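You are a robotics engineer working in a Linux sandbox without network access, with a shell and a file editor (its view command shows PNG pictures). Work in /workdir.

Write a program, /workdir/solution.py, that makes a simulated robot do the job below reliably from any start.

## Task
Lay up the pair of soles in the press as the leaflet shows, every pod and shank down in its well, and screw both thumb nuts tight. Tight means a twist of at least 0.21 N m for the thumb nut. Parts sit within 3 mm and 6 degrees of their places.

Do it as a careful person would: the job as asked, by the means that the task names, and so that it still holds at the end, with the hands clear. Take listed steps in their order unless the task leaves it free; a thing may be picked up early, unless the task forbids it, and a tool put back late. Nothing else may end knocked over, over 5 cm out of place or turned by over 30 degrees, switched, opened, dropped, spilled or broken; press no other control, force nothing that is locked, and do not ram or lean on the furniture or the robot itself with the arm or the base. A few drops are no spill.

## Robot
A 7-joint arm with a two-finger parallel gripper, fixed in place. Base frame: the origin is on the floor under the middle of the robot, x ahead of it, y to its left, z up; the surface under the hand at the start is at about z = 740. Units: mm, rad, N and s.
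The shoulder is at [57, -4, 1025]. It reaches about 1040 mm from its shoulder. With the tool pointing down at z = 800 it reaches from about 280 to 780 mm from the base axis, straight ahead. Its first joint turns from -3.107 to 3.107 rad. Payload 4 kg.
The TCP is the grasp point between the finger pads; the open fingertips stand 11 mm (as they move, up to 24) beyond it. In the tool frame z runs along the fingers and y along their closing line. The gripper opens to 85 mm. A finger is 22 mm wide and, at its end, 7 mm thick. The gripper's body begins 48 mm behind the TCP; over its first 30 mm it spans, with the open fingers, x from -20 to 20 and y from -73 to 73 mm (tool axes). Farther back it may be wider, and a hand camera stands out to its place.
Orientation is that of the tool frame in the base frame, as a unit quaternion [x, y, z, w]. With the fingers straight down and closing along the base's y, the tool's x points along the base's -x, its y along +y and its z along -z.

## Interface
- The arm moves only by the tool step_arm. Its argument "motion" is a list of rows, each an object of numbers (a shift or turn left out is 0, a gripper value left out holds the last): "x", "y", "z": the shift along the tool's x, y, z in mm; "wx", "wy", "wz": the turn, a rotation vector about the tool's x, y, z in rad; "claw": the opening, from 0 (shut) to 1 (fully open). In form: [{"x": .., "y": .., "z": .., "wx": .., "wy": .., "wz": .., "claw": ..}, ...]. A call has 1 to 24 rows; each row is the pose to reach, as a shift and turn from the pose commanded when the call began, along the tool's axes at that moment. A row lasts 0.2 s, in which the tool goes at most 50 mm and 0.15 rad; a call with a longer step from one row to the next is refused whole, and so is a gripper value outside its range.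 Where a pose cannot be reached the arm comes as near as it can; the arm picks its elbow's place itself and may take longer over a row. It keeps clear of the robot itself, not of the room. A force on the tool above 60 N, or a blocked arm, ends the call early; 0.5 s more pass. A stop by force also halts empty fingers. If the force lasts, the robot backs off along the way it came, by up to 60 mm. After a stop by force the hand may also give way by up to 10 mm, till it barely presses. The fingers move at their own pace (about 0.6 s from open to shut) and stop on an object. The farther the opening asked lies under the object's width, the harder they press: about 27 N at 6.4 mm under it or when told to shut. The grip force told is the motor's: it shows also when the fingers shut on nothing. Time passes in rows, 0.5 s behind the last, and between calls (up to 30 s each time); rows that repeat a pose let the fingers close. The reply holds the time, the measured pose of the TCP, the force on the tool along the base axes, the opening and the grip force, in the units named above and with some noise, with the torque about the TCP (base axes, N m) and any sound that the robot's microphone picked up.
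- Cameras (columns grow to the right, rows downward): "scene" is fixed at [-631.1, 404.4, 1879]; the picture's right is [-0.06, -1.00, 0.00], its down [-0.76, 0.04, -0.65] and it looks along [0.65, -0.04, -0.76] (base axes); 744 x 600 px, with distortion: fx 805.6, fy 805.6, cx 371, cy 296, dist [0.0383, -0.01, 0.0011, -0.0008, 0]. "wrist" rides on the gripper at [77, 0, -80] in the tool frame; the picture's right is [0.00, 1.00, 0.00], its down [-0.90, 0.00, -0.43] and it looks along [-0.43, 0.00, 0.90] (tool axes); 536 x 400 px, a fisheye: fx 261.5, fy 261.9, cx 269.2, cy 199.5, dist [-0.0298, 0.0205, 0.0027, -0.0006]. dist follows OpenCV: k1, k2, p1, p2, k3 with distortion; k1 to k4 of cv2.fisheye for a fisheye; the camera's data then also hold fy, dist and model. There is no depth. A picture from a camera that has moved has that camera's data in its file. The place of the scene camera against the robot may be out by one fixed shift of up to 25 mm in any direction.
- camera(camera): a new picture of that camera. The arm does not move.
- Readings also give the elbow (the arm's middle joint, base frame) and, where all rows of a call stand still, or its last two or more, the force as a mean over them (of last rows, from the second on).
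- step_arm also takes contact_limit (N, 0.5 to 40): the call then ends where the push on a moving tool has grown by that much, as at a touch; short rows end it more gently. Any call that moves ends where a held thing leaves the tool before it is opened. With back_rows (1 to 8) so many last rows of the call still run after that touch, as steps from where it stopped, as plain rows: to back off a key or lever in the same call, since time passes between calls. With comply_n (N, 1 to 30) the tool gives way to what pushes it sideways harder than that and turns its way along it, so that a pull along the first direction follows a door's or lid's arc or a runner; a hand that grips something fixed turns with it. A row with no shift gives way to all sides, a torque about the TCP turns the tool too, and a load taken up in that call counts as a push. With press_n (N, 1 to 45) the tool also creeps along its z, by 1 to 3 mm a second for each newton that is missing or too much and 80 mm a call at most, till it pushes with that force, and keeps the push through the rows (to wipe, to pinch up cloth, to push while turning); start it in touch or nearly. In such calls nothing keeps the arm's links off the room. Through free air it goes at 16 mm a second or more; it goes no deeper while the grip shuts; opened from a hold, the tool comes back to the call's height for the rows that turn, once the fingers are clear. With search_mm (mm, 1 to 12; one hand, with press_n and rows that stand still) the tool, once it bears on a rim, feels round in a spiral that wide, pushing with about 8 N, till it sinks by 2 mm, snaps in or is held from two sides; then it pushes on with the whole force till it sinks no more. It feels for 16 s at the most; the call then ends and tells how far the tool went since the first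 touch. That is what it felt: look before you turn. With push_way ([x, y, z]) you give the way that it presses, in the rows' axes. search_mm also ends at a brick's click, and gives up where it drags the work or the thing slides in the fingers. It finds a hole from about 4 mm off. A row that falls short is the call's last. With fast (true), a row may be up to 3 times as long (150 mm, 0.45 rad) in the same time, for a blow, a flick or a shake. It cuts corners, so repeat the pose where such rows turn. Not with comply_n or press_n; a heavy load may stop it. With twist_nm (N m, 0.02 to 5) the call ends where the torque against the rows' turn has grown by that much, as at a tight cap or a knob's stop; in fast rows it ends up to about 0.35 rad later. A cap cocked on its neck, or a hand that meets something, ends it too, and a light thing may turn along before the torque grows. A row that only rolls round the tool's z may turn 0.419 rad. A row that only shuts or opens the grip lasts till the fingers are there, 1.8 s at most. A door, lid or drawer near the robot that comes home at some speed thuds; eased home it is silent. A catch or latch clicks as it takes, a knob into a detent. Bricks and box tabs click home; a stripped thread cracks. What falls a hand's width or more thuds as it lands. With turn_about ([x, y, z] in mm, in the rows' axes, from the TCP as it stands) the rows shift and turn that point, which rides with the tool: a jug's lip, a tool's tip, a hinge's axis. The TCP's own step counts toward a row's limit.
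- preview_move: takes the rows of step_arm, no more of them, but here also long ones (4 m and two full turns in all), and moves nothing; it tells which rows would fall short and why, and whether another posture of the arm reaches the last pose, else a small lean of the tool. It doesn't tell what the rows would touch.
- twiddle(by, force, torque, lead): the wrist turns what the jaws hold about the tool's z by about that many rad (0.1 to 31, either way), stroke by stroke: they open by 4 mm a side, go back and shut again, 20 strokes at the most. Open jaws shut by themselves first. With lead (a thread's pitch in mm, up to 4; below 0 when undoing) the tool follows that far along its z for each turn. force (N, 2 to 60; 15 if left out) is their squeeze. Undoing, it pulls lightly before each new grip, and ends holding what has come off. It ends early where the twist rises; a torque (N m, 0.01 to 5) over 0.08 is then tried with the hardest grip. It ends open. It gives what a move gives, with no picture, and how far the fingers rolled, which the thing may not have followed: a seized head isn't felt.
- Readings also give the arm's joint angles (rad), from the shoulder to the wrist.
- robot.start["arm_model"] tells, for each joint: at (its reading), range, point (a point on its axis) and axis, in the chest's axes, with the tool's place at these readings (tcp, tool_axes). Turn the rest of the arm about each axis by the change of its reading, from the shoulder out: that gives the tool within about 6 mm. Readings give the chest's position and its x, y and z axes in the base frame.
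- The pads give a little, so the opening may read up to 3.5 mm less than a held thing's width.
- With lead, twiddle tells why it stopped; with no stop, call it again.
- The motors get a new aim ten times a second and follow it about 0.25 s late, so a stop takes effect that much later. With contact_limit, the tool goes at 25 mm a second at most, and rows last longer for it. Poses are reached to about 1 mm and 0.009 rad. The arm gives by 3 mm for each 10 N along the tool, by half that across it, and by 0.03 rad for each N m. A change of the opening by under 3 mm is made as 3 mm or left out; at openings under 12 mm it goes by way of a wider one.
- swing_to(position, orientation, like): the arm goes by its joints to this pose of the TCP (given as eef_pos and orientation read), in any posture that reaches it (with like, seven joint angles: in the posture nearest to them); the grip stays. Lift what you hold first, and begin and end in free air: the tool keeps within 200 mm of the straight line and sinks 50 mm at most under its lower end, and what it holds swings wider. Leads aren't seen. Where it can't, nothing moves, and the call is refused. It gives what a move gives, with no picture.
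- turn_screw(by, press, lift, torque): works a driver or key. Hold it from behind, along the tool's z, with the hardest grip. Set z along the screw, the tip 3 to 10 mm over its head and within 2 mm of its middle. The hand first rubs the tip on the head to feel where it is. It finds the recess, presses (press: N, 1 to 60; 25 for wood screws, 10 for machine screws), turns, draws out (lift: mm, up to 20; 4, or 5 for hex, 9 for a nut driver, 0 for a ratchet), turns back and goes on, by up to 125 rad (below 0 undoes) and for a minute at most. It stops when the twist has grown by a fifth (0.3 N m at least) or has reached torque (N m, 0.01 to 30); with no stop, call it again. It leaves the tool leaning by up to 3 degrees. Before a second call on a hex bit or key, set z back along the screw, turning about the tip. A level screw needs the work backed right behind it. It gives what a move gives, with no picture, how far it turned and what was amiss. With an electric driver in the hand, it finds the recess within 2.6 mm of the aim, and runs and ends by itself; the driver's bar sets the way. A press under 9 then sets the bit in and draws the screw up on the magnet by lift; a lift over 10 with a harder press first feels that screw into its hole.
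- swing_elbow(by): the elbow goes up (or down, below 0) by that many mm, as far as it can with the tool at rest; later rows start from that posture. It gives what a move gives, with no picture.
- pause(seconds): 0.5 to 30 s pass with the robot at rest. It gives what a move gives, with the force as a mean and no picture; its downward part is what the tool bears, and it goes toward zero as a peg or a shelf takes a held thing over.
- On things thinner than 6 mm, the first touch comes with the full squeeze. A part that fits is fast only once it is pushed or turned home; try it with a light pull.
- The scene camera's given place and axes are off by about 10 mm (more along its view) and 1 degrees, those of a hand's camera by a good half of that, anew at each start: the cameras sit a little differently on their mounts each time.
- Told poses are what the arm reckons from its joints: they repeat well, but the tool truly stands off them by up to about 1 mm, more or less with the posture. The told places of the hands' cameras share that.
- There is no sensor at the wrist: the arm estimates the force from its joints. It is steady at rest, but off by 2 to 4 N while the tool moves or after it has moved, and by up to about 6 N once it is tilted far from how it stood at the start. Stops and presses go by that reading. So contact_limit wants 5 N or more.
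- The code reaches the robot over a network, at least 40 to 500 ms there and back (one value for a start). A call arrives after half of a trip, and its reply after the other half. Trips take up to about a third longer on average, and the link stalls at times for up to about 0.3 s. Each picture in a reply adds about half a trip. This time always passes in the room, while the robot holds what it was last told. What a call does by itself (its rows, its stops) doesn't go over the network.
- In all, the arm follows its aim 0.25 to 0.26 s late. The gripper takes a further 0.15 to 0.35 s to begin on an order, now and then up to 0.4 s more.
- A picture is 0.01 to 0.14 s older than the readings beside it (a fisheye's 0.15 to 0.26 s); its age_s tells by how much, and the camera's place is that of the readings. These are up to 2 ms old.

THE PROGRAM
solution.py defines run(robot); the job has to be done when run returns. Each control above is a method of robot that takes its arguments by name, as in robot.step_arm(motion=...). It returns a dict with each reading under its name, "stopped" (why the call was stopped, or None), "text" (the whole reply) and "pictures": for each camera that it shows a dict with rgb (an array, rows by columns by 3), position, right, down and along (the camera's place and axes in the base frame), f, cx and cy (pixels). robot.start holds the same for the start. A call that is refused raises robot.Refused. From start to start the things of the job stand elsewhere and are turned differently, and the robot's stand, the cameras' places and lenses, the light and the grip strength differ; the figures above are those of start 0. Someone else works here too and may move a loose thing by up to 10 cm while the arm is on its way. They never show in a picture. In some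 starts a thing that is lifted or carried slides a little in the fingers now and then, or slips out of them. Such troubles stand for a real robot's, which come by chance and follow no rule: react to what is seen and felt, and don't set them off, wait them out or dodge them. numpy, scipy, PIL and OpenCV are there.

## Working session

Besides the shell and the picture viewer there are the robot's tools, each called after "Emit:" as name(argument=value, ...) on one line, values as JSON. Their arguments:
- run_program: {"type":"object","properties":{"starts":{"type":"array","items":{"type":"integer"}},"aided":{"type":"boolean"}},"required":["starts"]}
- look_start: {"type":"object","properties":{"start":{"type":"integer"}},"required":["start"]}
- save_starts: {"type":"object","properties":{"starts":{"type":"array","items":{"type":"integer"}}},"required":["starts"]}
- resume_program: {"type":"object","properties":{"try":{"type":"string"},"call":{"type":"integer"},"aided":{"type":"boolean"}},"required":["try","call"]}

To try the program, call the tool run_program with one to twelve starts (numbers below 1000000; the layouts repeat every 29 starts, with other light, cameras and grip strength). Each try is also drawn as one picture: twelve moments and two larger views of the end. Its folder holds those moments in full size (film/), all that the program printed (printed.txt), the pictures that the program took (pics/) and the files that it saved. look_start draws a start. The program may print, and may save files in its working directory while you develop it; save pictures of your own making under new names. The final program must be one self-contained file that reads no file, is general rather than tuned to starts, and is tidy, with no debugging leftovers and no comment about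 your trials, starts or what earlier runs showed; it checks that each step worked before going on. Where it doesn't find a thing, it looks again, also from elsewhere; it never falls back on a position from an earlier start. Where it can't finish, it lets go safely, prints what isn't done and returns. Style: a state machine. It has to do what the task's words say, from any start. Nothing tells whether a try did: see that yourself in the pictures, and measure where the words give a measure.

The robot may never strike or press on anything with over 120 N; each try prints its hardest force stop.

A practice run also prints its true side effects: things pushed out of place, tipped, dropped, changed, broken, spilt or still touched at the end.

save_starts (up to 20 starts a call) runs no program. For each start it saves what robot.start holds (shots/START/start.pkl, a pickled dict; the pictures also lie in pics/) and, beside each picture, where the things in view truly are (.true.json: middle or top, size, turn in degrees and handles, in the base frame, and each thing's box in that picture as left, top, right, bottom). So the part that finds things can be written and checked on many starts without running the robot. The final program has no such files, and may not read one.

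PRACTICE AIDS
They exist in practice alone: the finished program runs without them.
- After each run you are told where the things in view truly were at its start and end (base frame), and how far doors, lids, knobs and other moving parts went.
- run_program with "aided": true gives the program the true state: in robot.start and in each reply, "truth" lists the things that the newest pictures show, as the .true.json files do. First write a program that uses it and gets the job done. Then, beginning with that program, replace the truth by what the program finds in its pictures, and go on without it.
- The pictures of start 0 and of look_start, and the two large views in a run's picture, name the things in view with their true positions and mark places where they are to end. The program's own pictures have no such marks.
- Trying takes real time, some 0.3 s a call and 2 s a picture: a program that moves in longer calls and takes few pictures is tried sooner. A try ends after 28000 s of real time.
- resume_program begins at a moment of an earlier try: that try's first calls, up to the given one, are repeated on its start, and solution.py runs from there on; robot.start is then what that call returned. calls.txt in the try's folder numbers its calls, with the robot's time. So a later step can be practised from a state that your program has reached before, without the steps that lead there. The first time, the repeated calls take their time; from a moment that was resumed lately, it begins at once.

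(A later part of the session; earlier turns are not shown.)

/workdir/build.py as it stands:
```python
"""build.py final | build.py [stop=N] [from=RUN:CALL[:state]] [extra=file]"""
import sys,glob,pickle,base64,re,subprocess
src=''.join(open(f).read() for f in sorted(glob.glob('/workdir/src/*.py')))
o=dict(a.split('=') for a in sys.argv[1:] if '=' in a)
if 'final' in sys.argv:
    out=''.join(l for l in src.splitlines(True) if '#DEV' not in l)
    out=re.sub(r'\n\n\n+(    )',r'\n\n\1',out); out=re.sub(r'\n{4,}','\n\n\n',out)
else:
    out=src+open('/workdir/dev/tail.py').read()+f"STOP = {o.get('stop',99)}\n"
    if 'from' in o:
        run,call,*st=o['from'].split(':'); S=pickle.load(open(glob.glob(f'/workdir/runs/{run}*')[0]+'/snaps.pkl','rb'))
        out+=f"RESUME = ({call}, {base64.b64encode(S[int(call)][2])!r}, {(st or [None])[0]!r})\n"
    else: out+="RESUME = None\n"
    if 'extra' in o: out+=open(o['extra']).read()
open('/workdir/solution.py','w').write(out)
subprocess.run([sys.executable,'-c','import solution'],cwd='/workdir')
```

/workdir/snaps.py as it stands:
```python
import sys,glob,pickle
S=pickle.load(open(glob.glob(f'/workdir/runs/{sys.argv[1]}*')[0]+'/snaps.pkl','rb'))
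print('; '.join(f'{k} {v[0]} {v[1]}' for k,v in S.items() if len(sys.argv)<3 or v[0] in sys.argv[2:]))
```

```bash
cd /workdir; ls; wc -l src/*.py dev/*.py build.py snaps.py
```

```text
build.py
dev
old
pics
runs
shots
snaps.py
solution.py
src
start0
tmp
   96 src/a_geom.py
  154 src/b_parts.py
  336 src/c_vision.py
  135 src/d_arm.py
  180 src/e_plan.py
  290 src/f_job.py
   42 dev/tail.py
   24 dev/x1.py
   16 build.py
    3 snaps.py
 1276 total
```

```bash
cd /workdir; cat src/a_geom.py src/b_parts.py
```

```text
"""Lays up a pair of soles in a pin press and screws the press down.

Lengths are in mm, angles in rad; poses are 4 x 4 matrices in the base frame unless said otherwise.
A part's frame lies in the middle of its underside, with x along it (on a sole toward the toe).
The press frame lies in the middle of the plate's top, with x toward the toes and y to the left.
"""
from dataclasses import dataclass, field
from functools import cache

import cv2
import numpy as np
from scipy.interpolate import CubicSpline
from scipy.ndimage import gaussian_filter1d, maximum_filter
from scipy.spatial.transform import Rotation


# ---------------------------------------------------------------- geometry

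FLIP = np.diag([1.0, -1.0, -1.0])


def rotv(v):
    return Rotation.from_rotvec(np.asarray(v, float)).as_matrix()


def rotz(angle):
    c, s = np.cos(angle), np.sin(angle)
    return np.array([[c, -s, 0], [s, c, 0], [0, 0, 1.0]])


def logr(R):
    return Rotation.from_matrix(R).as_rotvec()


def wrap(angle):
    return (angle + np.pi) % (2 * np.pi) - np.pi


def ramp(x, low, high):
    return np.clip((x - low) / (high - low), 0, 1)


def pose(R=None, p=(0, 0, 0)):
    T = np.eye(4)
    if R is not None:
        T[:3, :3] = R
    T[:3, 3] = p
    return T


def flat(x, y, z, yaw=0.0):
    return pose(rotz(yaw), (x, y, z))


def nudge(step):
    return pose(rotv(step[3:6]), step[:3])


def step_of(T):
    return np.r_[T[:3, 3], logr(T[:3, :3])]


def inv(T):
    return pose(T[:3, :3].T, -T[:3, :3].T @ T[:3, 3])


def apply(T, points):
    return np.asarray(points, float) @ T[:3, :3].T + T[:3, 3]


def at_height(points, z):
    return np.c_[points, np.full(len(points), z)]


def raised(T, by):
    return flat(0, 0, by) @ T


def yaw_of(T):
    return np.arctan2(T[1, 0], T[0, 0])


def lean_of(T):
    return np.arccos(np.clip(T[2, 2], -1, 1))


def apart(A, B):
    """Distance between two poses as seen from above."""
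    return np.linalg.norm(A[:2, 3] - B[:2, 3])


def down(heading, tilt=0.0, lean=0.0):
    """Tool axes with the fingers down, the camera toward the heading and the tips tilted that way."""
    return Rotation.from_euler('ZYX', (heading, -tilt, lean)).as_matrix() @ FLIP


# ---------------------------------------------------------------- the press and its parts

TABLE, PLATE = 740.0, 752.0
LEFT, RIGHT = 1, -1
SOLE_Y = 55.1
STUD_X, STUD_Y, STUD_TOP = -7.8, 119.3, 78.0
PINS = [(-112.0, 55.9), (-65.8, 21.3), (-66.1, 91.8), (35.6, 99.1), (57.9, 11.0), (112.0, 45.5)]
PIN_TOP = 34.0
PRINTED = np.array([
    (-104.9, -1.2), (-100.5, -15.7), (-87.9, -24.4), (-72.8, -27.3), (-57.4, -26.0), (-42.4, -22.6), (-27.4, -18.9),
    (-12.1, -17.1), (3.2, -19.0), (17.8, -24.1), (31.8, -30.6), (46.4, -35.6), (61.8, -37.2), (77.1, -35.4),
    (91.2, -29.6), (102.1, -18.7), (104.7, -3.7), (99.7, 10.7), (89.0, 21.7), (75.6, 29.3), (61.0, 34.4),
    (45.8, 36.8), (30.4, 36.8), (15.0, 35.0), (-0.2, 32.4), (-15.5, 30.2), (-30.9, 29.1), (-46.4, 29.5),
    (-61.8, 30.0), (-77.3, 29.3), (-91.8, 24.6), (-102.7, 14.0)])
WALL, RIM, LINE = range(3)


def sole(grow, n=120, y=0.0, side=LEFT):
    """Points and outward normals of the outline printed on the plate, grown by so much."""
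    count = len(PRINTED)
    curve = CubicSpline(np.arange(count + 1), np.vstack([PRINTED, PRINTED[:1]]), bc_type='periodic')
    t = np.linspace(0, count, n, endpoint=False)
    along = curve(t, 1)
    normals = np.c_[along[:, 1], -along[:, 0]] / np.linalg.norm(along, axis=1)[:, None]
    return (curve(t) + grow * normals + [0, y]) * [1, side], normals * [1, side]


def circle(x, y, radius, n=36):
    angles = np.linspace(0, 2 * np.pi, n, endpoint=False)
    normals = np.c_[np.cos(angles), np.sin(angles)]
    return [x, y] + radius * normals, normals


def segment(a, b, n):
    along = np.subtract(b, a) / np.linalg.norm(np.subtract(b, a))
    return np.linspace(a, b, n), np.tile([along[1], -along[0]], (n, 1))


def rectangle(x, y, length, width, nx, ny, corner=2.5):
    a, b = length / 2, width / 2
    sides = [segment((corner - a, -b), (a - corner, -b), nx), segment((a, corner - b), (a, b - corner), ny),
             segment((a - corner, b), (corner - a, b), nx), segment((-a, b - corner), (-a, corner - b), ny)]
    return np.vstack([points for points, _ in sides]) + [x, y], np.vstack([normals for _, normals in sides])


class Shape:
    """The edges that a picture shows of a thing, from (curve, sort, height, drop) entries.

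    A WALL is the silhouette, which lies lower by its drop where it faces the camera;
    a RIM borders a darker hollow; a LINE is thin and dark.
    """

    def __init__(self, colour, curves, side=LEFT):
        counts = [len(curve[0]) for curve, *_ in curves]
        self.colour = colour
        self.sort, heights, self.drop = (np.repeat([entry[k] for entry in curves], counts) for k in (1, 2, 3))
        self.points = np.c_[np.vstack([curve[0] for curve, *_ in curves]) * [1, side], heights]
        self.normals = np.c_[np.vstack([curve[1] for curve, *_ in curves]) * [1, side], np.zeros(len(heights))]


@dataclass(eq=False)
class Kind:
    """A kind of part, drawn as its left-hand version."""
    name: str
    colour: str
    height: float
    outline: tuple
    wall: tuple
    marks: list = field(default_factory=list)
    relief: list = field(default_factory=list)
    symmetry: int = 1

    @property
    def round(self):
        return self.symmetry == 0

    @property
    def sided(self):
        return self.symmetry == 1

    @property
    def size(self):
        return np.abs(self.outline[0]).max()

    def shape(self, side=LEFT, marked=True):
        return Shape(self.colour, [(self.outline, WALL, *self.wall)] + self.marks * marked, side)


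def pod(name, colour, radius):
    rings = [(circle(0, 0, share * radius, 24), LINE, 10, 0) for share in (0.68, 0.34)]
    return Kind(name, colour, 10, circle(0, 0, radius - 0.15), (8.8, 7.8), rings, symmetry=0)


HEEL_WELL, SHANK_WELL, BALL_WELL = (-73.1, 1.0), (-12.1, 6.0), (47.9, -16.0)
SMALL_WELLS = [(42.9, 19.0), (82.9, -7.0)]
WELL_DEPTH = 10.4
WELLS = [circle(*HEEL_WELL, 19.8), rectangle(*SHANK_WELL, 61.3, 19.6, 16, 5), circle(*BALL_WELL, 13.75),
         *(circle(*well, 11.2) for well in SMALL_WELLS)]
HANDLE, HANDLE_TOP = (-7.5, 5.3, 68.0, 33.0), 25.0

OUTSOLE = Kind('outsole', 'dark', 8, sole(1.7), (8, 6))
MIDSOLE = Kind('midsole', 'blue', 17, sole(1.95), (17, 16.2), [(well, RIM, 17, 0) for well in WELLS],
               [(well, 17 - WELL_DEPTH) for well in WELLS])
BOARD = Kind('press board', 'wood', 9, sole(1.95), (9, 7), relief=[(rectangle(*HANDLE, 2, 2, 0), HANDLE_TOP)])
SHANK = Kind('shank', 'white', 10, rectangle(0, 0, 59.6, 17.8, 16, 6), (10, 0),
             [(segment((-22, y), (22, y), 10), LINE, 10, 0) for y in (-4, 0, 4)], symmetry=2)
HEEL_POD = pod('yellow heel pod', 'yellow', 19.0)
BALL_POD = pod('red ball pod', 'red', 13.0)
SMALL_POD = pod('green small pod', 'green', 10.5)
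BAR = Kind('bar', 'red', 10, rectangle(0, 0, 270, 28, 40, 8), (10, 8),
           [(circle(x, 0, 4.6, 16), RIM, 10, 0) for x in (-STUD_Y, STUD_Y)], symmetry=2)
NUT = Kind('thumb nut', 'dark', 15, circle(0, 0, 14.7, 48), (14.4, 9), [(circle(0, 0, 4, 20), RIM, 15, 0)],
           symmetry=0)
PRINT = Shape('print', [(sole(0, 140, SOLE_Y, side), LINE, 0, 0) for side in (LEFT, RIGHT)])
INSERTS = (SHANK, HEEL_POD, BALL_POD, SMALL_POD)
LEAFLET_WIDTH = 430.0
LEAFLET_FOOT = Shape('white', [(segment((0, LEAFLET_WIDTH / 2), (0, -LEAFLET_WIDTH / 2), 44), WALL, 0, 0)])
STOCK = {OUTSOLE: 1, MIDSOLE: 1, BOARD: 1, BAR: 1, SHANK: 2, HEEL_POD: 2, BALL_POD: 2, SMALL_POD: 4, NUT: 2}


@dataclass(eq=False)
class Part:
    kind: Kind
    side: int
    T: np.ndarray
    range: float = np.inf
    missed: bool = False


@dataclass(eq=False)
class Step:
    """One part to put in, and its place in the press frame."""
    kind: Kind
    side: int
    place: np.ndarray

    def __str__(self):
        return self.kind.name if self.kind is BAR else f'{self.kind.name} ({"left" if self.side == LEFT else "right"})'


def leaflet_steps():
    def pair(kind, z, x=0.0, y=0.0):
        return [Step(kind, side, flat(x, side * (SOLE_Y + y), z)) for side in (LEFT, RIGHT)]

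    stack = OUTSOLE.height + MIDSOLE.height
    floor = stack - WELL_DEPTH
    return [*pair(OUTSOLE, 0), *pair(MIDSOLE, OUTSOLE.height),
            *pair(SHANK, floor, *SHANK_WELL), *pair(HEEL_POD, floor, *HEEL_WELL),
            *pair(SMALL_POD, floor, *SMALL_WELLS[0]), *pair(SMALL_POD, floor, *SMALL_WELLS[1]),
            *pair(BALL_POD, floor, *BALL_WELL), *pair(BOARD, stack),
            Step(BAR, LEFT, flat(STUD_X, 0, stack + HANDLE_TOP, np.pi / 2)),
            *pair(NUT, stack + HANDLE_TOP + BAR.height, STUD_X, STUD_Y - SOLE_Y)]
```

```bash
cd /workdir; cat src/c_vision.py
```

```text
# ---------------------------------------------------------------- vision

DIRECTIONS = 24


def tip_reach(gap):
    """How far the fingertips stand beyond the TCP at this opening."""
    return np.sqrt(57.5 ** 2 - (min(gap, 85) / 2 - 5.5) ** 2) - 33.0


def hand_blocks(gap):
    """One half of the gripper as (half thickness along x, convex profile in y and z) in the tool frame."""
    y, tip = gap / 2, tip_reach(gap)
    return [(11.0, [(y, tip), (y + 7.8, tip), (y + 9.5, tip - 20), (y + 13, tip - 38), (y, tip - 38)]),
            (13.5, [(y + 2, tip - 38), (y + 13, tip - 38), (y + 31, tip - 48), (y + 32, tip - 58), (y + 2, tip - 52)]),
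            (13.5, [(y + 32, tip - 50), (y + 19, tip - 50), (30, -90), (y / 4 + 61, -90)]),
            (19.5, [(y + 2, tip - 43), (y + 8, tip - 39), (y + 14, tip - 46), (18, -80), (7, -75)]),
            (18.0, [(0, -53), (18, -53), (38, -75), (0, -90)]),
            (30.0, [(0, -72), (30, -72), (38, -90), (0, -90)])]


def sample(image, uv, how=cv2.INTER_LINEAR):
    return cv2.remap(image, *np.moveaxis(uv.astype(np.float32), -1, 0).copy(), how)


def camera_pose(picture):
    U, _, V = np.linalg.svd(np.array([picture['right'], picture['down'], picture['along']], float).T)
    return pose(U @ V, picture['position'])


def table_colour(picture):
    """The commonest bright colour in a picture of the table; it serves as white."""
    logs = np.log(cv2.GaussianBlur(picture['rgb'][:230].astype(np.float32), (0, 0), 1.5) + 4)
    a, b, light = logs[..., 0] - logs[..., 1], logs[..., 2] - logs[..., 1], logs.mean(2)
    lit = light > np.percentile(light, 90) - 0.6
    counts, edges_a, edges_b = np.histogram2d(a[lit], b[lit], bins=60, range=[[-0.2, 0.4], [-0.45, 0.15]])
    i, j = np.unravel_index(cv2.GaussianBlur(counts, (0, 0), 1.5).argmax(), counts.shape)
    near = lit & (np.hypot(a - edges_a[i], b - edges_b[j]) < 0.04)
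    return np.exp([np.median(a[near]), 0, np.median(b[near])])


class Fisheye:
    def __init__(self, picture):
        self.focal = np.array([picture['f'], picture['fy']])
        self.centre = np.array([picture['cx'], picture['cy']])
        self.terms = np.r_[picture['dist'][3::-1], 1.0]

    def project(self, points):
        radius = np.hypot(points[..., 0], points[..., 1]) + 1e-9
        angle = np.arctan2(radius, points[..., 2])
        gain = angle * np.polyval(self.terms, angle ** 2) / radius
        return points[..., :2] * gain[..., None] * self.focal + self.centre

    def rays(self, uv):
        xy = (uv - self.centre) / self.focal
        angle = bent = np.linalg.norm(xy, axis=-1, keepdims=True) + 1e-12
        for _ in range(6):
            angle = bent / np.polyval(self.terms, angle ** 2)
        return np.concatenate([xy / bent * np.sin(angle), np.cos(angle)], axis=-1)


class View:
    """A white-balanced wrist picture with its pose and a mask of the pixels that nothing hides."""

    def __init__(self, picture, tool, mount, gap, white):
        self.lens = Fisheye(picture)
        self.tool = tool
        self.T = tool @ mount
        self.rgb = (picture['rgb'] / white).astype(np.float32)
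        logs = np.log(cv2.GaussianBlur(self.rgb, (0, 0), 0.7) + 6)
        self.a, self.b = logs[..., 0] - logs[..., 1], logs[..., 2] - logs[..., 1]
        self.light = np.log(self.rgb.mean(2) + 6)
        self.clear = np.zeros(self.light.shape, np.uint8)
        cv2.circle(self.clear, self.lens.centre.astype(int), int(self.lens.focal[0] * 1.07), 1, -1)
        self.clear[:3] = self.clear[-3:] = self.clear[:, :3] = self.clear[:, -3:] = 0
        for side in (1, -1):
            for half, profile in hand_blocks(gap):
                self.hide(apply(tool, [(x, side * y, z) for x in (-half, half) for y, z in profile]))

    def hide(self, corners):
        """Masks the convex body with these corners."""
        uv = self.pixels(np.linspace(corners[:, None], corners[None], 4).reshape(-1, 3))
        hull = cv2.convexHull(uv.round().astype(np.int32))
        cv2.fillConvexPoly(self.clear, hull, 0)
        cv2.polylines(self.clear, [hull], True, 0, 3)

    def pixels(self, points):
        return self.lens.project(apply(inv(self.T), points))

    def shows(self, points):
        uv = self.pixels(points)
        return sample(self.clear, uv.reshape(len(uv), -1, 2), cv2.INTER_NEAREST).reshape(uv.shape[:-1]) > 0

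    def ground(self, uv, z):
        rays = self.lens.rays(uv) @ self.T[:3, :3].T
        return self.T[:2, 3] + rays[:, :2] * (z - self.T[2, 3]) / np.minimum(rays[:, 2:], -1e-3)

    def tone(self, colour):
        """An image in which things of this colour are bright."""
        a, b = self.a, self.b
        if colour == 'blue':
            return 0.6 * (b - a)
        if colour == 'wood':
            return 1.5 * (a - b)
        if colour == 'yellow':
            return 1.5 * (1 - np.exp(b))
        if colour == 'red':
            return a - 0.3 * np.abs(b)
        if colour == 'green':
            return -a - 0.6 * b
        if colour == 'white':
            return self.light + np.where(b - a < 0.2, 3 * (b - a), 0.8 - (b - a))
        return -self.light

    def colours(self, points):
        """(a, b, light) at those of the points that show; one row of NaN if none does."""
        uv = self.pixels(points)[self.shows(points)][None]
        if uv.size == 0:
            return np.full((1, 3), np.nan)
        return np.column_stack([sample(image, uv)[0] for image in (self.a, self.b, self.light)])


@dataclass(eq=False)
class Edges:
    """For each point of a shape: where it lies, and the edge found across it in the picture."""
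    points: np.ndarray
    uv: np.ndarray
    out: np.ndarray
    shift: np.ndarray
    found: np.ndarray
    seen: np.ndarray

    def misses(self, lens, in_camera):
        return ((lens.project(apply(in_camera, self.points)) - self.uv) * self.out).sum(1)[self.found]


def trace(view, shape, T, reach):
    """Looks for the shape's edges within reach pixels of where the pose puts them."""
    in_camera = inv(view.T) @ T
    points = shape.points.copy()
    points[:, 2] -= shape.drop * (((np.linalg.inv(in_camera)[:3, 3] - points) * shape.normals).sum(1) > 0)
    uv, ahead, outside = (view.lens.project(apply(in_camera, points + step))
                          for step in (0, np.cross([0, 0, 1.0], shape.normals), shape.normals))
    along = (ahead - uv) / np.linalg.norm(ahead - uv, axis=1)[:, None]
    out = np.c_[along[:, 1], -along[:, 0]]
    out *= np.sign(((outside - uv) * out).sum(1) + 1e-9)[:, None]
    steps = np.arange(-np.ceil(reach) - 3, np.ceil(reach) + 3.1, 0.5)
    strip = uv[:, None] + out[:, None] * steps[:, None]

    def slope(image, order=1):
        profile = sum(sample(image, strip + k * along[:, None], cv2.INTER_CUBIC) for k in (-1, 0, 1)) / 3
        return gaussian_filter1d(profile, 1.7, axis=1, order=order)

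    score = np.where((shape.sort == LINE)[:, None], 8 * slope(view.light, 2), 3 * slope(view.light))
    sharpness = score.copy()
    wall = shape.sort == WALL
    if wall.any():
        score[wall] = -2 * slope(view.tone(shape.colour))[wall]
        sharpness[wall] = np.linalg.norm(slope(view.rgb)[wall], axis=2)
    free = cv2.erode(sample(view.clear, strip, cv2.INTER_NEAREST), np.ones((1, 5), np.uint8)) > 0
    liking = np.minimum(score, 0.096 + 0.2 * score) * np.exp(-0.5 * (steps / reach) ** 2) * free
    liking[:, 1:-1] *= (score[:, 1:-1] >= score[:, :-2]) & (score[:, 1:-1] >= score[:, 2:])
    rows = np.arange(len(points))
    best = liking[:, 5:-5].argmax(1) + 5
    seen = free[:, len(steps) // 2]
    found = (score[rows, best] > 0.022) & (liking[rows, best] > 0) & seen
    sharpest = sharpness[rows[:, None], best[:, None] + np.arange(-3, 4)].argmax(1) - 3
    peaked = np.abs(sharpest) < 3
    best = best + sharpest * peaked
    low, mid, high = (np.where(peaked, sharpness[rows, best + k], score[rows, best + k]) for k in (-1, 0, 1))
    shift = steps[best] + 0.25 * np.clip((low - high) / np.minimum(low - 2 * mid + high, -1e-9), -1, 1)
    return Edges(points, uv + out * shift[:, None], out, shift, found, seen)


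def settle(misses, z, scales):
    """Robust least squares on pixel misses, with a unit Gaussian prior on the unknowns z."""
    start = misses(z)
    J = np.array([(misses(z + 1e-4 * axis) - start) / 1e-4 for axis in np.eye(len(z))]).T
    for scale in scales:
        miss = misses(z)
        weight = (1 + (miss / scale) ** 2) ** -1.5
        z = z - np.linalg.solve(J.T @ (J * weight[:, None]) + np.eye(len(z)), J.T @ (weight * miss) + z)
    return z


@dataclass(eq=False)
class Fit:
    """A pose, the share of the shape that is in view, the share of that which lies on edges, and its stretch."""
    T: np.ndarray
    seen: float
    match: float
    stretch: np.ndarray


def fit(views, shape, guess, slack, reaches=(7, 4, 2.5, 2), stretch=(0, 0)):
    """Moves the shape onto its edges.

    The slack tells how freely it shifts along and turns about its own axes, and, if it has two more
    entries, how freely it stretches along x and y, as soft things do in the grip.
    """
    axes = np.eye(8)[:len(slack)] * np.array(slack)[:, None]
    axes = axes[axes.any(1)]

    def placed(z):
        step = z @ axes
        return guess @ nudge(step) @ np.diag([*(1 + step[6:] + stretch), 1, 1])

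    z = np.zeros(len(axes))
    for reach in reaches:
        traced = [(view, trace(view, shape, placed(z), reach)) for view in views]

        def misses(z):
            return np.concatenate([edges.misses(view.lens, inv(view.T) @ placed(z)) for view, edges in traced])

        z = settle(misses, z, np.geomspace(reach / 2, max(reach / 6, 0.4), 5))
    traced = [trace(view, shape, placed(z), 2) for view in views]
    seen = sum(edges.seen.sum() for edges in traced)
    hits = sum((edges.found & (np.abs(edges.shift) < 1)).sum() for edges in traced)
    return Fit(guess @ nudge(z @ axes), seen / len(views) / len(shape.points), hits / max(seen, 1), (z @ axes)[6:] + stretch)


def edge_pixels(view, colour):
    """Pixels on the borders of a colour (or on printed lines), with outward directions and strengths."""
    if colour == 'print':
        image = cv2.GaussianBlur(view.light, (0, 0), 0.8)
        xx, yy, xy = (cv2.Sobel(image, cv2.CV_32F, *order) / 4 for order in ((2, 0), (0, 2), (1, 1)))
        strength, angle = 1.5 * (xx + yy + np.hypot(xx - yy, 2 * xy)), np.arctan2(2 * xy, xx - yy) / 2
    else:
        image = cv2.GaussianBlur(view.tone(colour), (0, 0), 0.8)
        x, y = (cv2.Sobel(image, cv2.CV_32F, *order) / -8 for order in ((1, 0), (0, 1)))
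        strength, angle = np.hypot(x, y), np.arctan2(y, x)
    out = np.dstack([np.cos(angle), np.sin(angle)])
    uv = np.dstack(np.indices(image.shape)[::-1]).astype(float)
    keep = (strength > 0.02) & (view.clear > 0)
    keep &= (strength >= sample(strength, uv + out)) & (strength >= sample(strength, uv - out))
    return uv[keep], out[keep], ramp(strength[keep], 0.0, 0.045)


def search(view, shape, z, symmetry=1, count=6, span=480):
    """Rough poses at which the shape, lying flat at height z, agrees with the picture's edges; best first."""
    size = np.abs(shape.points[:, :2]).max()
    cell = 4.0 if size > 60 else 2.0
    rim = int(size * 1.3 / cell) + 2
    n = int(2 * span / cell)
    corner = view.T[:2, 3] - span - rim * cell
    uv, out, strength = edge_pixels(view, shape.colour)
    votes = np.zeros((DIRECTIONS, n + 2 * rim, n + 2 * rim), np.uint8)
    top, foot = z + shape.points[0, 2], z + shape.points[0, 2] - shape.drop[0]
    along = view.ground(uv + out[:, ::-1] * [0.5, -0.5], top) - view.ground(uv, top)
    normals = along[:, ::-1] * [1, -1]
    facing = ((view.T[:2, 3] - view.ground(uv, top)) * normals).sum(1) > 0
    cells = ((view.ground(uv, np.where(facing, foot, top)[:, None]) - corner) / cell).round().astype(int)
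    bins = (np.arctan2(normals[:, 1], normals[:, 0]) / (2 * np.pi) * DIRECTIONS).round().astype(int)
    inside = ((cells >= 0) & (cells < n + 2 * rim)).all(1)
    for turn in (0, DIRECTIONS // 2) if shape.colour == 'print' else (0,):
        np.maximum.at(votes, ((bins[inside] + turn) % DIRECTIONS, *cells[inside].T), (100 * strength[inside]).astype(np.uint8))
    votes = np.maximum(votes, maximum_filter(votes, 3, mode='wrap') // 5 * 4)
    grid = np.dstack([*np.indices(votes.shape[1:]) * cell + corner[:, None, None], np.full(votes.shape[1:], top)])
    votes[:, ~view.shows(grid)] = 35
    chosen = np.flatnonzero(shape.sort == shape.sort[0])
    chosen = chosen[::max(1, len(chosen) // 44)]
    best, best_yaw = np.zeros((n, n), np.uint16), np.zeros((n, n))
    for yaw in np.arange(0, 2 * np.pi / symmetry, 1.4 * cell / size) if symmetry else [0.0]:
        offsets = (shape.points[chosen] @ rotz(yaw).T / cell).round().astype(int) + rim
        ways = (np.arctan2(shape.normals[chosen, 1], shape.normals[chosen, 0]) + yaw) / (2 * np.pi) * DIRECTIONS
        total = np.zeros((n, n), np.uint16)
        for (i, j, _), way in zip(offsets, ways.round().astype(int) % DIRECTIONS):
            total += votes[way, i:i + n, j:j + n]
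        best_yaw[total > best] = yaw
        np.maximum(best, total, out=best)
    guesses = []
    while len(guesses) < count and best.max() > 50 * len(chosen):
        i, j = np.unravel_index(best.argmax(), best.shape)
        guesses.append(flat(*(corner + (np.array([i, j]) + rim) * cell), z, best_yaw[i, j]))
        best[max(i - 5, 0):i + 6, max(j - 5, 0):j + 7] = 0
    return guesses


def has_colour(view, kind, side, T):
    """Whether what lies just inside the outline has the colour of this kind of part."""
    points, normals = (array * [1, side] for array in kind.outline)
    a, b, light = np.median(view.colours(apply(T, at_height(points - 4 * normals, kind.wall[0]))), axis=0)
    around = np.median(view.colours(apply(T, at_height(points + 10 * normals, 0)))[:, 2])
    return {'dark': abs(a) < 0.12 and -0.08 < b < 0.3 and light < around - 0.03,
            'white': abs(a) < 0.1 and 0.01 < b < 0.25 and light > around - 0.05,
            'blue': b - a > 0.45,
            'wood': 0.05 < a < 0.32 and -0.45 < b < -0.08,
            'yellow': b < -0.1 and -0.1 < a < -0.45 * b,
            'red': a > 0.14 and abs(b) < 0.6 * a,
            'green': a < -0.1 and b < 0.03}[kind.colour]


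def on_table(view, kind, side, T):
    """Whether bare table shows round the outline."""
    points, normals = (array * [1, side] for array in kind.outline)
    around = view.colours(apply(T, at_height(points + 10 * normals, 0)))
    return np.mean(np.hypot(around[:, 0], around[:, 1]) < 0.055) > 0.35


def locate(view, kind, side, guess, least=0.55, reaches=(7, 4, 2.5, 2)):
    """The fit of a part that lies flat near the guess, or None."""
    found = fit([view], kind.shape(side, marked=False), guess, (30, 30, 0, 0, 0, 0.5 * (not kind.round)), reaches)
    if found.seen >= least and found.match > 0.75 and has_colour(view, kind, side, found.T):
        return found
    return None


def spot(view, kind, side, span=480):
    """The fits of all parts of a kind that lie on the table in this view, best first."""
    least = 0.65 if kind.sided else 0.88
    fits = [locate(view, kind, side, guess, least, (5, 3, 2))
            for guess in search(view, kind.shape(side, marked=False), TABLE, kind.symmetry, 4 if kind.sided else 12, span)]
    fits = sorted((f for f in fits if f and on_table(view, kind, side, f.T)), key=lambda f: -f.match)
    return [f for k, f in enumerate(fits) if all(apart(f.T, better.T) > kind.size for better in fits[:k])]


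def calibrate(views, mount, press):
    """Finds where the camera truly sits on the hand, and the press, from views of the printed outlines."""
    slack = np.r_[[10] * 3, [0.02] * 3, 30, 30, 0.1, np.tile([0.15] * 3 + [0.0003] * 3, len(views))]
    traced = [trace(view, PRINT, fit([view], PRINT, press, (20, 20, 15, 0.03, 0.03, 0.05)).T, 2) for view in views]

    def poses(z):
        x = z * slack
        return mount @ nudge(x[:6]), press @ flat(x[6], x[7], 0, x[8]), x[9:].reshape(-1, 6)

    def misses(z):
        camera, plate, errors = poses(z)
        return np.concatenate([edges.misses(view.lens, inv(view.tool @ nudge(error) @ camera) @ plate)
                               for view, edges, error in zip(views, traced, errors)])

    z = np.zeros(len(slack))
    for scales in ((30, 10, 5), (3, 1.5, 1), (0.7, 0.5, 0.5)):
        z = settle(misses, z, scales)
    return *poses(z)[:2], np.median(np.abs(misses(z)))
```

```bash
cd /workdir; cat src/d_arm.py src/e_plan.py
```

```text
# ---------------------------------------------------------------- the arm

BASE_AXIS = np.array([60.0, 0.0])
SHOULDER = np.array([60.0, 0.0, 1025.0])
WRIST_TO_TCP = 309.5
STROKE = 85.0
POSE_NOISE = np.diag([0.45] * 3 + [0.003] * 3) ** 2


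class Setback(Exception):
    """A move did not work out; the text tells what was seen or felt."""


def polar(T):
    """A tool pose as radius and azimuth round the base axis, height, roll against the azimuth, tilt and lean."""
    x, y = T[:2, 3] - BASE_AXIS
    azimuth = np.arctan2(y, x)
    heading, pitch, lean = Rotation.from_matrix(T[:3, :3] @ FLIP).as_euler('ZYX')
    return np.array([np.hypot(x, y), azimuth, T[2, 3], wrap(heading - azimuth), -pitch, lean])


def from_polar(radius, azimuth, z, roll, tilt, lean=0.0):
    x, y = BASE_AXIS + radius * np.array([np.cos(azimuth), np.sin(azimuth)])
    return pose(down(azimuth + roll, tilt, lean), (x, y, z))


def eased(count):
    """Shares of a way that start and end gently and never step by more than 1 / count."""
    n = int(np.ceil(count)) + 3
    speeds = np.minimum(np.minimum(np.arange(1, n + 1), np.arange(n, 0, -1)), 2.5)
    return np.cumsum(speeds) / speeds.sum()


def sweep(stops, step=38.0):
    """Poses along the arcs between polar stops."""
    poses = []
    for a, b in zip(stops, stops[1:]):
        way = b - a
        length = np.linalg.norm([way[0], way[1] * max(a[0], b[0]), way[2]])
        count = max(length, 300 * np.linalg.norm([way[1] + way[3], way[4], way[5]])) / step
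        poses += [from_polar(*(a + way * share)) for share in (eased(count) if count > 1e-3 else [])]
    return poses + [from_polar(*stops[-1])]


class Arm:
    """Drives the robot by poses in the base frame and keeps its latest readings.

    Rows count from the commanded pose, which is not told: a Kalman filter estimates it as the aim.
    """

    def __init__(self, robot):
        self.robot = robot
        self.settle(robot.start)

    def read(self, reply):
        self.T = pose(Rotation.from_quat(reply['orientation']).as_matrix(), reply['eef_pos'])
        self.gap = reply['finger_gap']
        self.joints = np.array(reply['joint angles'])
        self.force = np.array(reply['contact_force'])
        self.stopped = reply.get('stopped')
        self.text = reply['text']
        if self.stopped and 'as was asked' not in self.stopped:  #DEV
            log('   stopped:', self.stopped[:250], 'force', self.force, 'z %.1f' % self.T[2, 3])  #DEV

    def settle(self, reply):
        """Takes the measured pose as the aim, after a call that left the commanded one unknown."""
        self.read(reply)
        self.aim, self.doubt = self.T.copy(), 2 * POSE_NOISE

    def move_aim(self, T):
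        back = inv(T) @ self.aim
        R = back[:3, :3]
        carry = np.block([[R, np.cross(back[:3, 3], R, axis=0)], [np.zeros((3, 3)), R]])
        self.aim, self.doubt = T.copy(), carry @ self.doubt @ carry.T + 0.01 * POSE_NOISE

    def send(self, poses, gap=None, **options):
        """One call of step_arm; True if the tool got to the last pose."""
        rows = [dict(zip(('x', 'y', 'z', 'wx', 'wy', 'wz'), step_of(inv(self.aim) @ T).tolist())) for T in poses]
        if gap is not None:
            rows[0]['claw'] = float(np.clip(gap / STROKE, 0, 1))
        reply = self.robot.step_arm(motion=rows, **options)
        self.read(reply)
        miss = step_of(inv(poses[-1]) @ self.T)
        if self.stopped and 'as was asked' in self.stopped:
            way = poses[-1][:3, 3] - self.aim[:3, 3]
            share = (self.T[:3, 3] - self.aim[:3, 3]) @ way / (way @ way)
            self.move_aim(self.aim @ nudge(share * step_of(inv(self.aim) @ poses[-1])))
            self.doubt += 0.3 * POSE_NOISE
            return False
        if self.stopped or np.linalg.norm(miss[:3]) > 7 or np.linalg.norm(miss[3:]) > 0.04:
            log('   off by', miss, self.text[-300:] if not self.stopped else '')  #DEV
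            self.settle(reply)
            return False
        self.move_aim(poses[-1])
        self.miss = miss  #DEV
        return True

    def refine_aim(self):
        """Draws the aim toward the measured pose; for use in free air."""
        gain = self.doubt @ np.linalg.inv(self.doubt + POSE_NOISE)
        self.aim = self.aim @ nudge(gain @ step_of(inv(self.aim) @ self.T))
        self.doubt = self.doubt - gain @ self.doubt

    def follow(self, poses, gap=None):
        """Runs through the poses in free air."""
        for first in range(0, len(poses), 24):
            if not self.send(poses[first:first + 24], None if first else gap):
                raise Setback(self.stopped or 'the arm fell short')
        self.refine_aim()

    def straight(self, T, step):
        shift, turn = T[:3, 3] - self.aim[:3, 3], logr(self.aim[:3, :3].T @ T[:3, :3])
        shares = eased(max(np.linalg.norm(shift) / step, np.linalg.norm(turn) / 0.12))
        return [pose(self.aim[:3, :3] @ rotv(turn * share), self.aim[:3, 3] + shift * share) for share in shares]

    def line(self, T, gap=None):
        self.follow(self.straight(T, 35) + [T], gap)

    def feel(self, T, limit=7.0, step=4.0):
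        """Moves slowly toward T and stops at a touch; True if there was one."""
        step = max(step, np.linalg.norm(T[:3, 3] - self.aim[:3, 3]) / 20)
        return not self.send(self.straight(T, step), contact_limit=limit)

    def ends(self, T):
        """The aim and T in polar form, with rolls between which the wrist's range lets it turn."""
        start, end = polar(self.aim), polar(T)
        start[3] = self.joints[6] + wrap(start[3] - self.joints[6])
        if abs(end[3] - start[3]) > np.pi and abs(end[3]) > np.pi - 0.1:
            end[3] -= 2 * np.pi * np.sign(end[3])
        return start, end

    def grip(self, gap):
        self.send([self.aim], gap)


# ---------------------------------------------------------------- planning

SHUT_BY = 7.0


@dataclass(eq=False)
class Grip:
    """The tool's pose in a part's frame, the width between the pads and the opening to come in with.

    A final grip suits putting the part into the press; the others only serve to bring it nearer.
    """
    T: np.ndarray
    width: float
    opening: float
    final: bool
    cost: float


def make_grips(x, y, z, headings, tilts, width, final=False, cost=0.0):
    """Grips whose pads are centred on (x, y), with their lowest corner at height z."""
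    tip = tip_reach(width)
    for heading in headings:
        for tilt in tilts:
            R = down(heading, tilt)
            middle = R @ [-11 * np.sign(tilt) * ramp(abs(tilt), 0.18, 0.8), 0, tip]
            T = pose(R, (x - middle[0], y - middle[1], z - R[2, 2] * tip + 11 * abs(R[2, 0])))
            for room, extra in ((14, 0.0), (7, 0.5)):
                yield Grip(T, width, min(width + room, STROKE), final, cost + extra + 2 * abs(tilt))


@cache
def grips(kind, side):
    both, across = (0, np.pi), (np.pi / 2, -np.pi / 2)
    tilts = np.radians([-20, -10, 0, 10, 20, 30, 40, 50, 58])
    if kind.round:
        around, width = np.radians(np.arange(0, 360, 15)), 2 * kind.size
        found = [*make_grips(0, 0, 6.5 if kind is NUT else 4.0, around, [0], width, final=True),
                 *make_grips(0, 0, 1.5, around, tilts, width)]
    elif kind is SHANK:
        found = [*make_grips(0, 0, 4.0, both, [0], 18, final=True),
                 *make_grips(0, 0, 1.5, both, tilts, 18), *make_grips(0, 0, 1.5, across, tilts, 60)]
    elif kind is BAR:
        found = [*make_grips(24, 0, 2.0, [0], [0], 28, final=True), *make_grips(-24, 0, 2.0, [np.pi], [0], 28, final=True),
                 *make_grips(0, 0, 1.5, both, tilts, 28)]
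    elif kind is BOARD:
        x, y, length, width = HANDLE
        found = [*make_grips(x + 6, side * y, 12, both, [0], width, final=True),
                 *make_grips(x + 6, side * y, 10.5, both, tilts, width),
                 *make_grips(x, side * y, 10.5, across, tilts, length, cost=0.3)]
    else:
        z = 1.5 if kind is OUTSOLE else 4.0
        found = [*make_grips(-22, side * 5.8, z, [0], [0.18], 52, final=True),
                 *make_grips(-15, side * 6.4, 1.5, both, tilts, 52)]
        if kind is MIDSOLE:
            for turn in np.radians(np.arange(-60, 61, 20)):
                x, y = np.array(HEEL_WELL) - 26 * np.array([np.cos(turn), np.sin(turn)])
                headings = side * turn + np.array(across)
                found += make_grips(x, side * y, 8.5, headings, tilts, 13, cost=3.0)
    return found


@cache
def hand_points(gap):
    """Points all over the gripper, its camera and the wrist, in the tool frame."""
    points = []
    for half, profile in hand_blocks(gap):
        rim = np.linspace(profile, np.roll(profile, 1, axis=0), 7).reshape(-1, 2)
        points += [(x, side * y, z) for x in np.linspace(-half, half, 6) for y, z in rim for side in (1, -1)]
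    points += [(x, y, z) for x, y in circle(0, 0, 47, 30)[0] for z in range(-260, -79, 20)]
    points += [(x, y, z) for x in range(45, 106, 6) for y in range(-30, 31, 6) for z in (-64, -120)]
    return np.array(points)


def body_points(kind, side):
    """Points all over a part's underside, in its own frame."""
    return at_height(np.vstack([kind.outline[0] * [1, side] * share for share in (1, 0.7, 0.35)]), 0)


def in_reach(T, spare=0):
    wrists = apply(T, [0, 0, -WRIST_TO_TCP]) + [[0, 0, 0], [0, 0, 100]]
    return all(255 + spare < np.linalg.norm(wrist - SHOULDER) < 718 - spare for wrist in wrists)


def awkwardness(T):
    roll = abs(polar(T)[3])
    return 0.3 * roll + 1.5 * ramp(roll, 2.5, 3.0)


class Terrain:
    """Heights of all that stands on the table, grown sideways by a margin, on a millimetre grid."""
    CORNER, SIZE = np.array([-500, -900]), (1800, 1050)

    def __init__(self, press, leaflet, parts, margin):
        self.to_press = inv(press)
        self.heights = np.full(self.SIZE, TABLE, np.float32)
        self.paint(press, rectangle(0, 0, 250, 276, 2, 2, 0), 0)
        for k in range(10):
            self.paint(leaflet, rectangle(140 + 7.5 * k, 0, 300 - 15 * k, LEAFLET_WIDTH + 20, 2, 2, 0), 32 * (k + 1))
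        for part in sorted(parts, key=lambda part: part.T[2, 3]):
            for curve, height in [(part.kind.outline, part.kind.height), *part.kind.relief]:
                self.paint(part.T, curve, height, part.side)
        for side in (LEFT, RIGHT):
            for pin in PINS:
                self.paint(press, circle(*pin, 3.8, 12), PIN_TOP, side)
            self.paint(press, circle(STUD_X, STUD_Y, 4.2, 12), STUD_TOP, side)
        self.heights = cv2.dilate(self.heights, cv2.getStructuringElement(cv2.MORPH_ELLIPSE, (2 * margin + 1,) * 2))

    def cells(self, points):
        return (apply(self.to_press, points)[:, :2] - self.CORNER).round().astype(np.int32)

    def paint(self, T, curve, height, side=LEFT):
        rim = apply(T, at_height(curve[0] * [1, side], height))
        cv2.fillPoly(self.heights, [self.cells(rim)], float(rim[:, 2].max()))

    def headroom(self, T, points):
        """How far the lowest of these points, placed at T, lies above what is under it."""
        placed = apply(T, points)
        x, y = np.clip(self.cells(placed), 0, np.array(self.SIZE[::-1]) - 1).T
        return (placed[:, 2] - self.heights[y, x]).min()


class Planner:
    """Chooses grips and places at which the arm reaches and the hand touches nothing."""

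    def __init__(self, press, leaflet, parts):
        self.tight, self.roomy, self.wide = (Terrain(press, leaflet, parts, margin) for margin in (2, 5, 14))

    def cost(self, tool, opening, spare=0):
        points = hand_points(round(opening))
        if not in_reach(tool, spare) or self.tight.headroom(tool, points) < 0.2:
            return np.inf
        return awkwardness(tool) + (self.roomy.headroom(tool, points) < 0.2)

    def ranked(self, kind, side, T, final):
        """The usable grips on a part at T, the best first."""
        costs = {grip: grip.cost + self.cost(T @ grip.T, grip.opening) for grip in grips(kind, side) if grip.final == final}
        return sorted((grip for grip in costs if costs[grip] < np.inf), key=costs.get)

    def staging(self, part, grip, held, table):
        """A free place on the table to set a part down at, where a final grip suits it; None if there is none."""
        kind, side = part.kind, part.side
        body = body_points(kind, side)
        spots = [flat(x, y, TABLE, yaw_of(part.T) + turn)
                 for x, y in table.spots for turn in np.radians(np.arange(-120, 121, 20))]
        spots.sort(key=lambda T: apart(T, part.T) + 100 * abs(wrap(yaw_of(T) - yaw_of(part.T))))
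        for spot in spots:
            tool = spot @ inv(held)
            if (in_reach(tool) and table.holds(apply(spot, body[:len(body) // 3:6]))
                    and self.wide.headroom(spot, body) > -0.5 and self.cost(tool, grip.opening) < 1.0
                    and any(self.cost(spot @ final.T, final.opening, spare=15) < 0.6
                            for final in grips(kind, side) if final.final)):
                return spot
        return None


class Table:
    """The part of the table's top that is known for sure: the hull of all that was seen lying on it."""

    def __init__(self, points):
        self.hull = cv2.convexHull(points[:, :2].astype(np.float32))
        grid = np.mgrid[-700:800:25, -700:800:25].reshape(2, -1).T
        self.spots = [xy for xy in grid if 330 < np.linalg.norm(xy - BASE_AXIS) < 760 and self.holds([xy])]

    def holds(self, points):
        return all(cv2.pointPolygonTest(self.hull, (float(p[0]), float(p[1])), False) >= 0 for p in points)


def route(terrain, start, end, points, headroom=14.0):
    """Polar stops that lead up, across and down, as low as the terrain lets these points of the hand pass."""
    inner = min(start[0], end[0])
    ways = [[start, end], [start, np.r_[inner, start[1], end[2:]], end], [start, np.r_[inner, end[1], start[2:]], end]]

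    def lowest(way):
        return max(T[2, 3] + headroom - terrain.headroom(T, points) for T in sweep(way, step=8))

    heights = [lowest(way) for way in ways]
    best = int(np.argmin(np.add(heights, [0, 60, 60])))
    return [start, *(np.r_[stop[:2], max(stop[2], heights[best]), stop[3:]] for stop in ways[best]), end]
```

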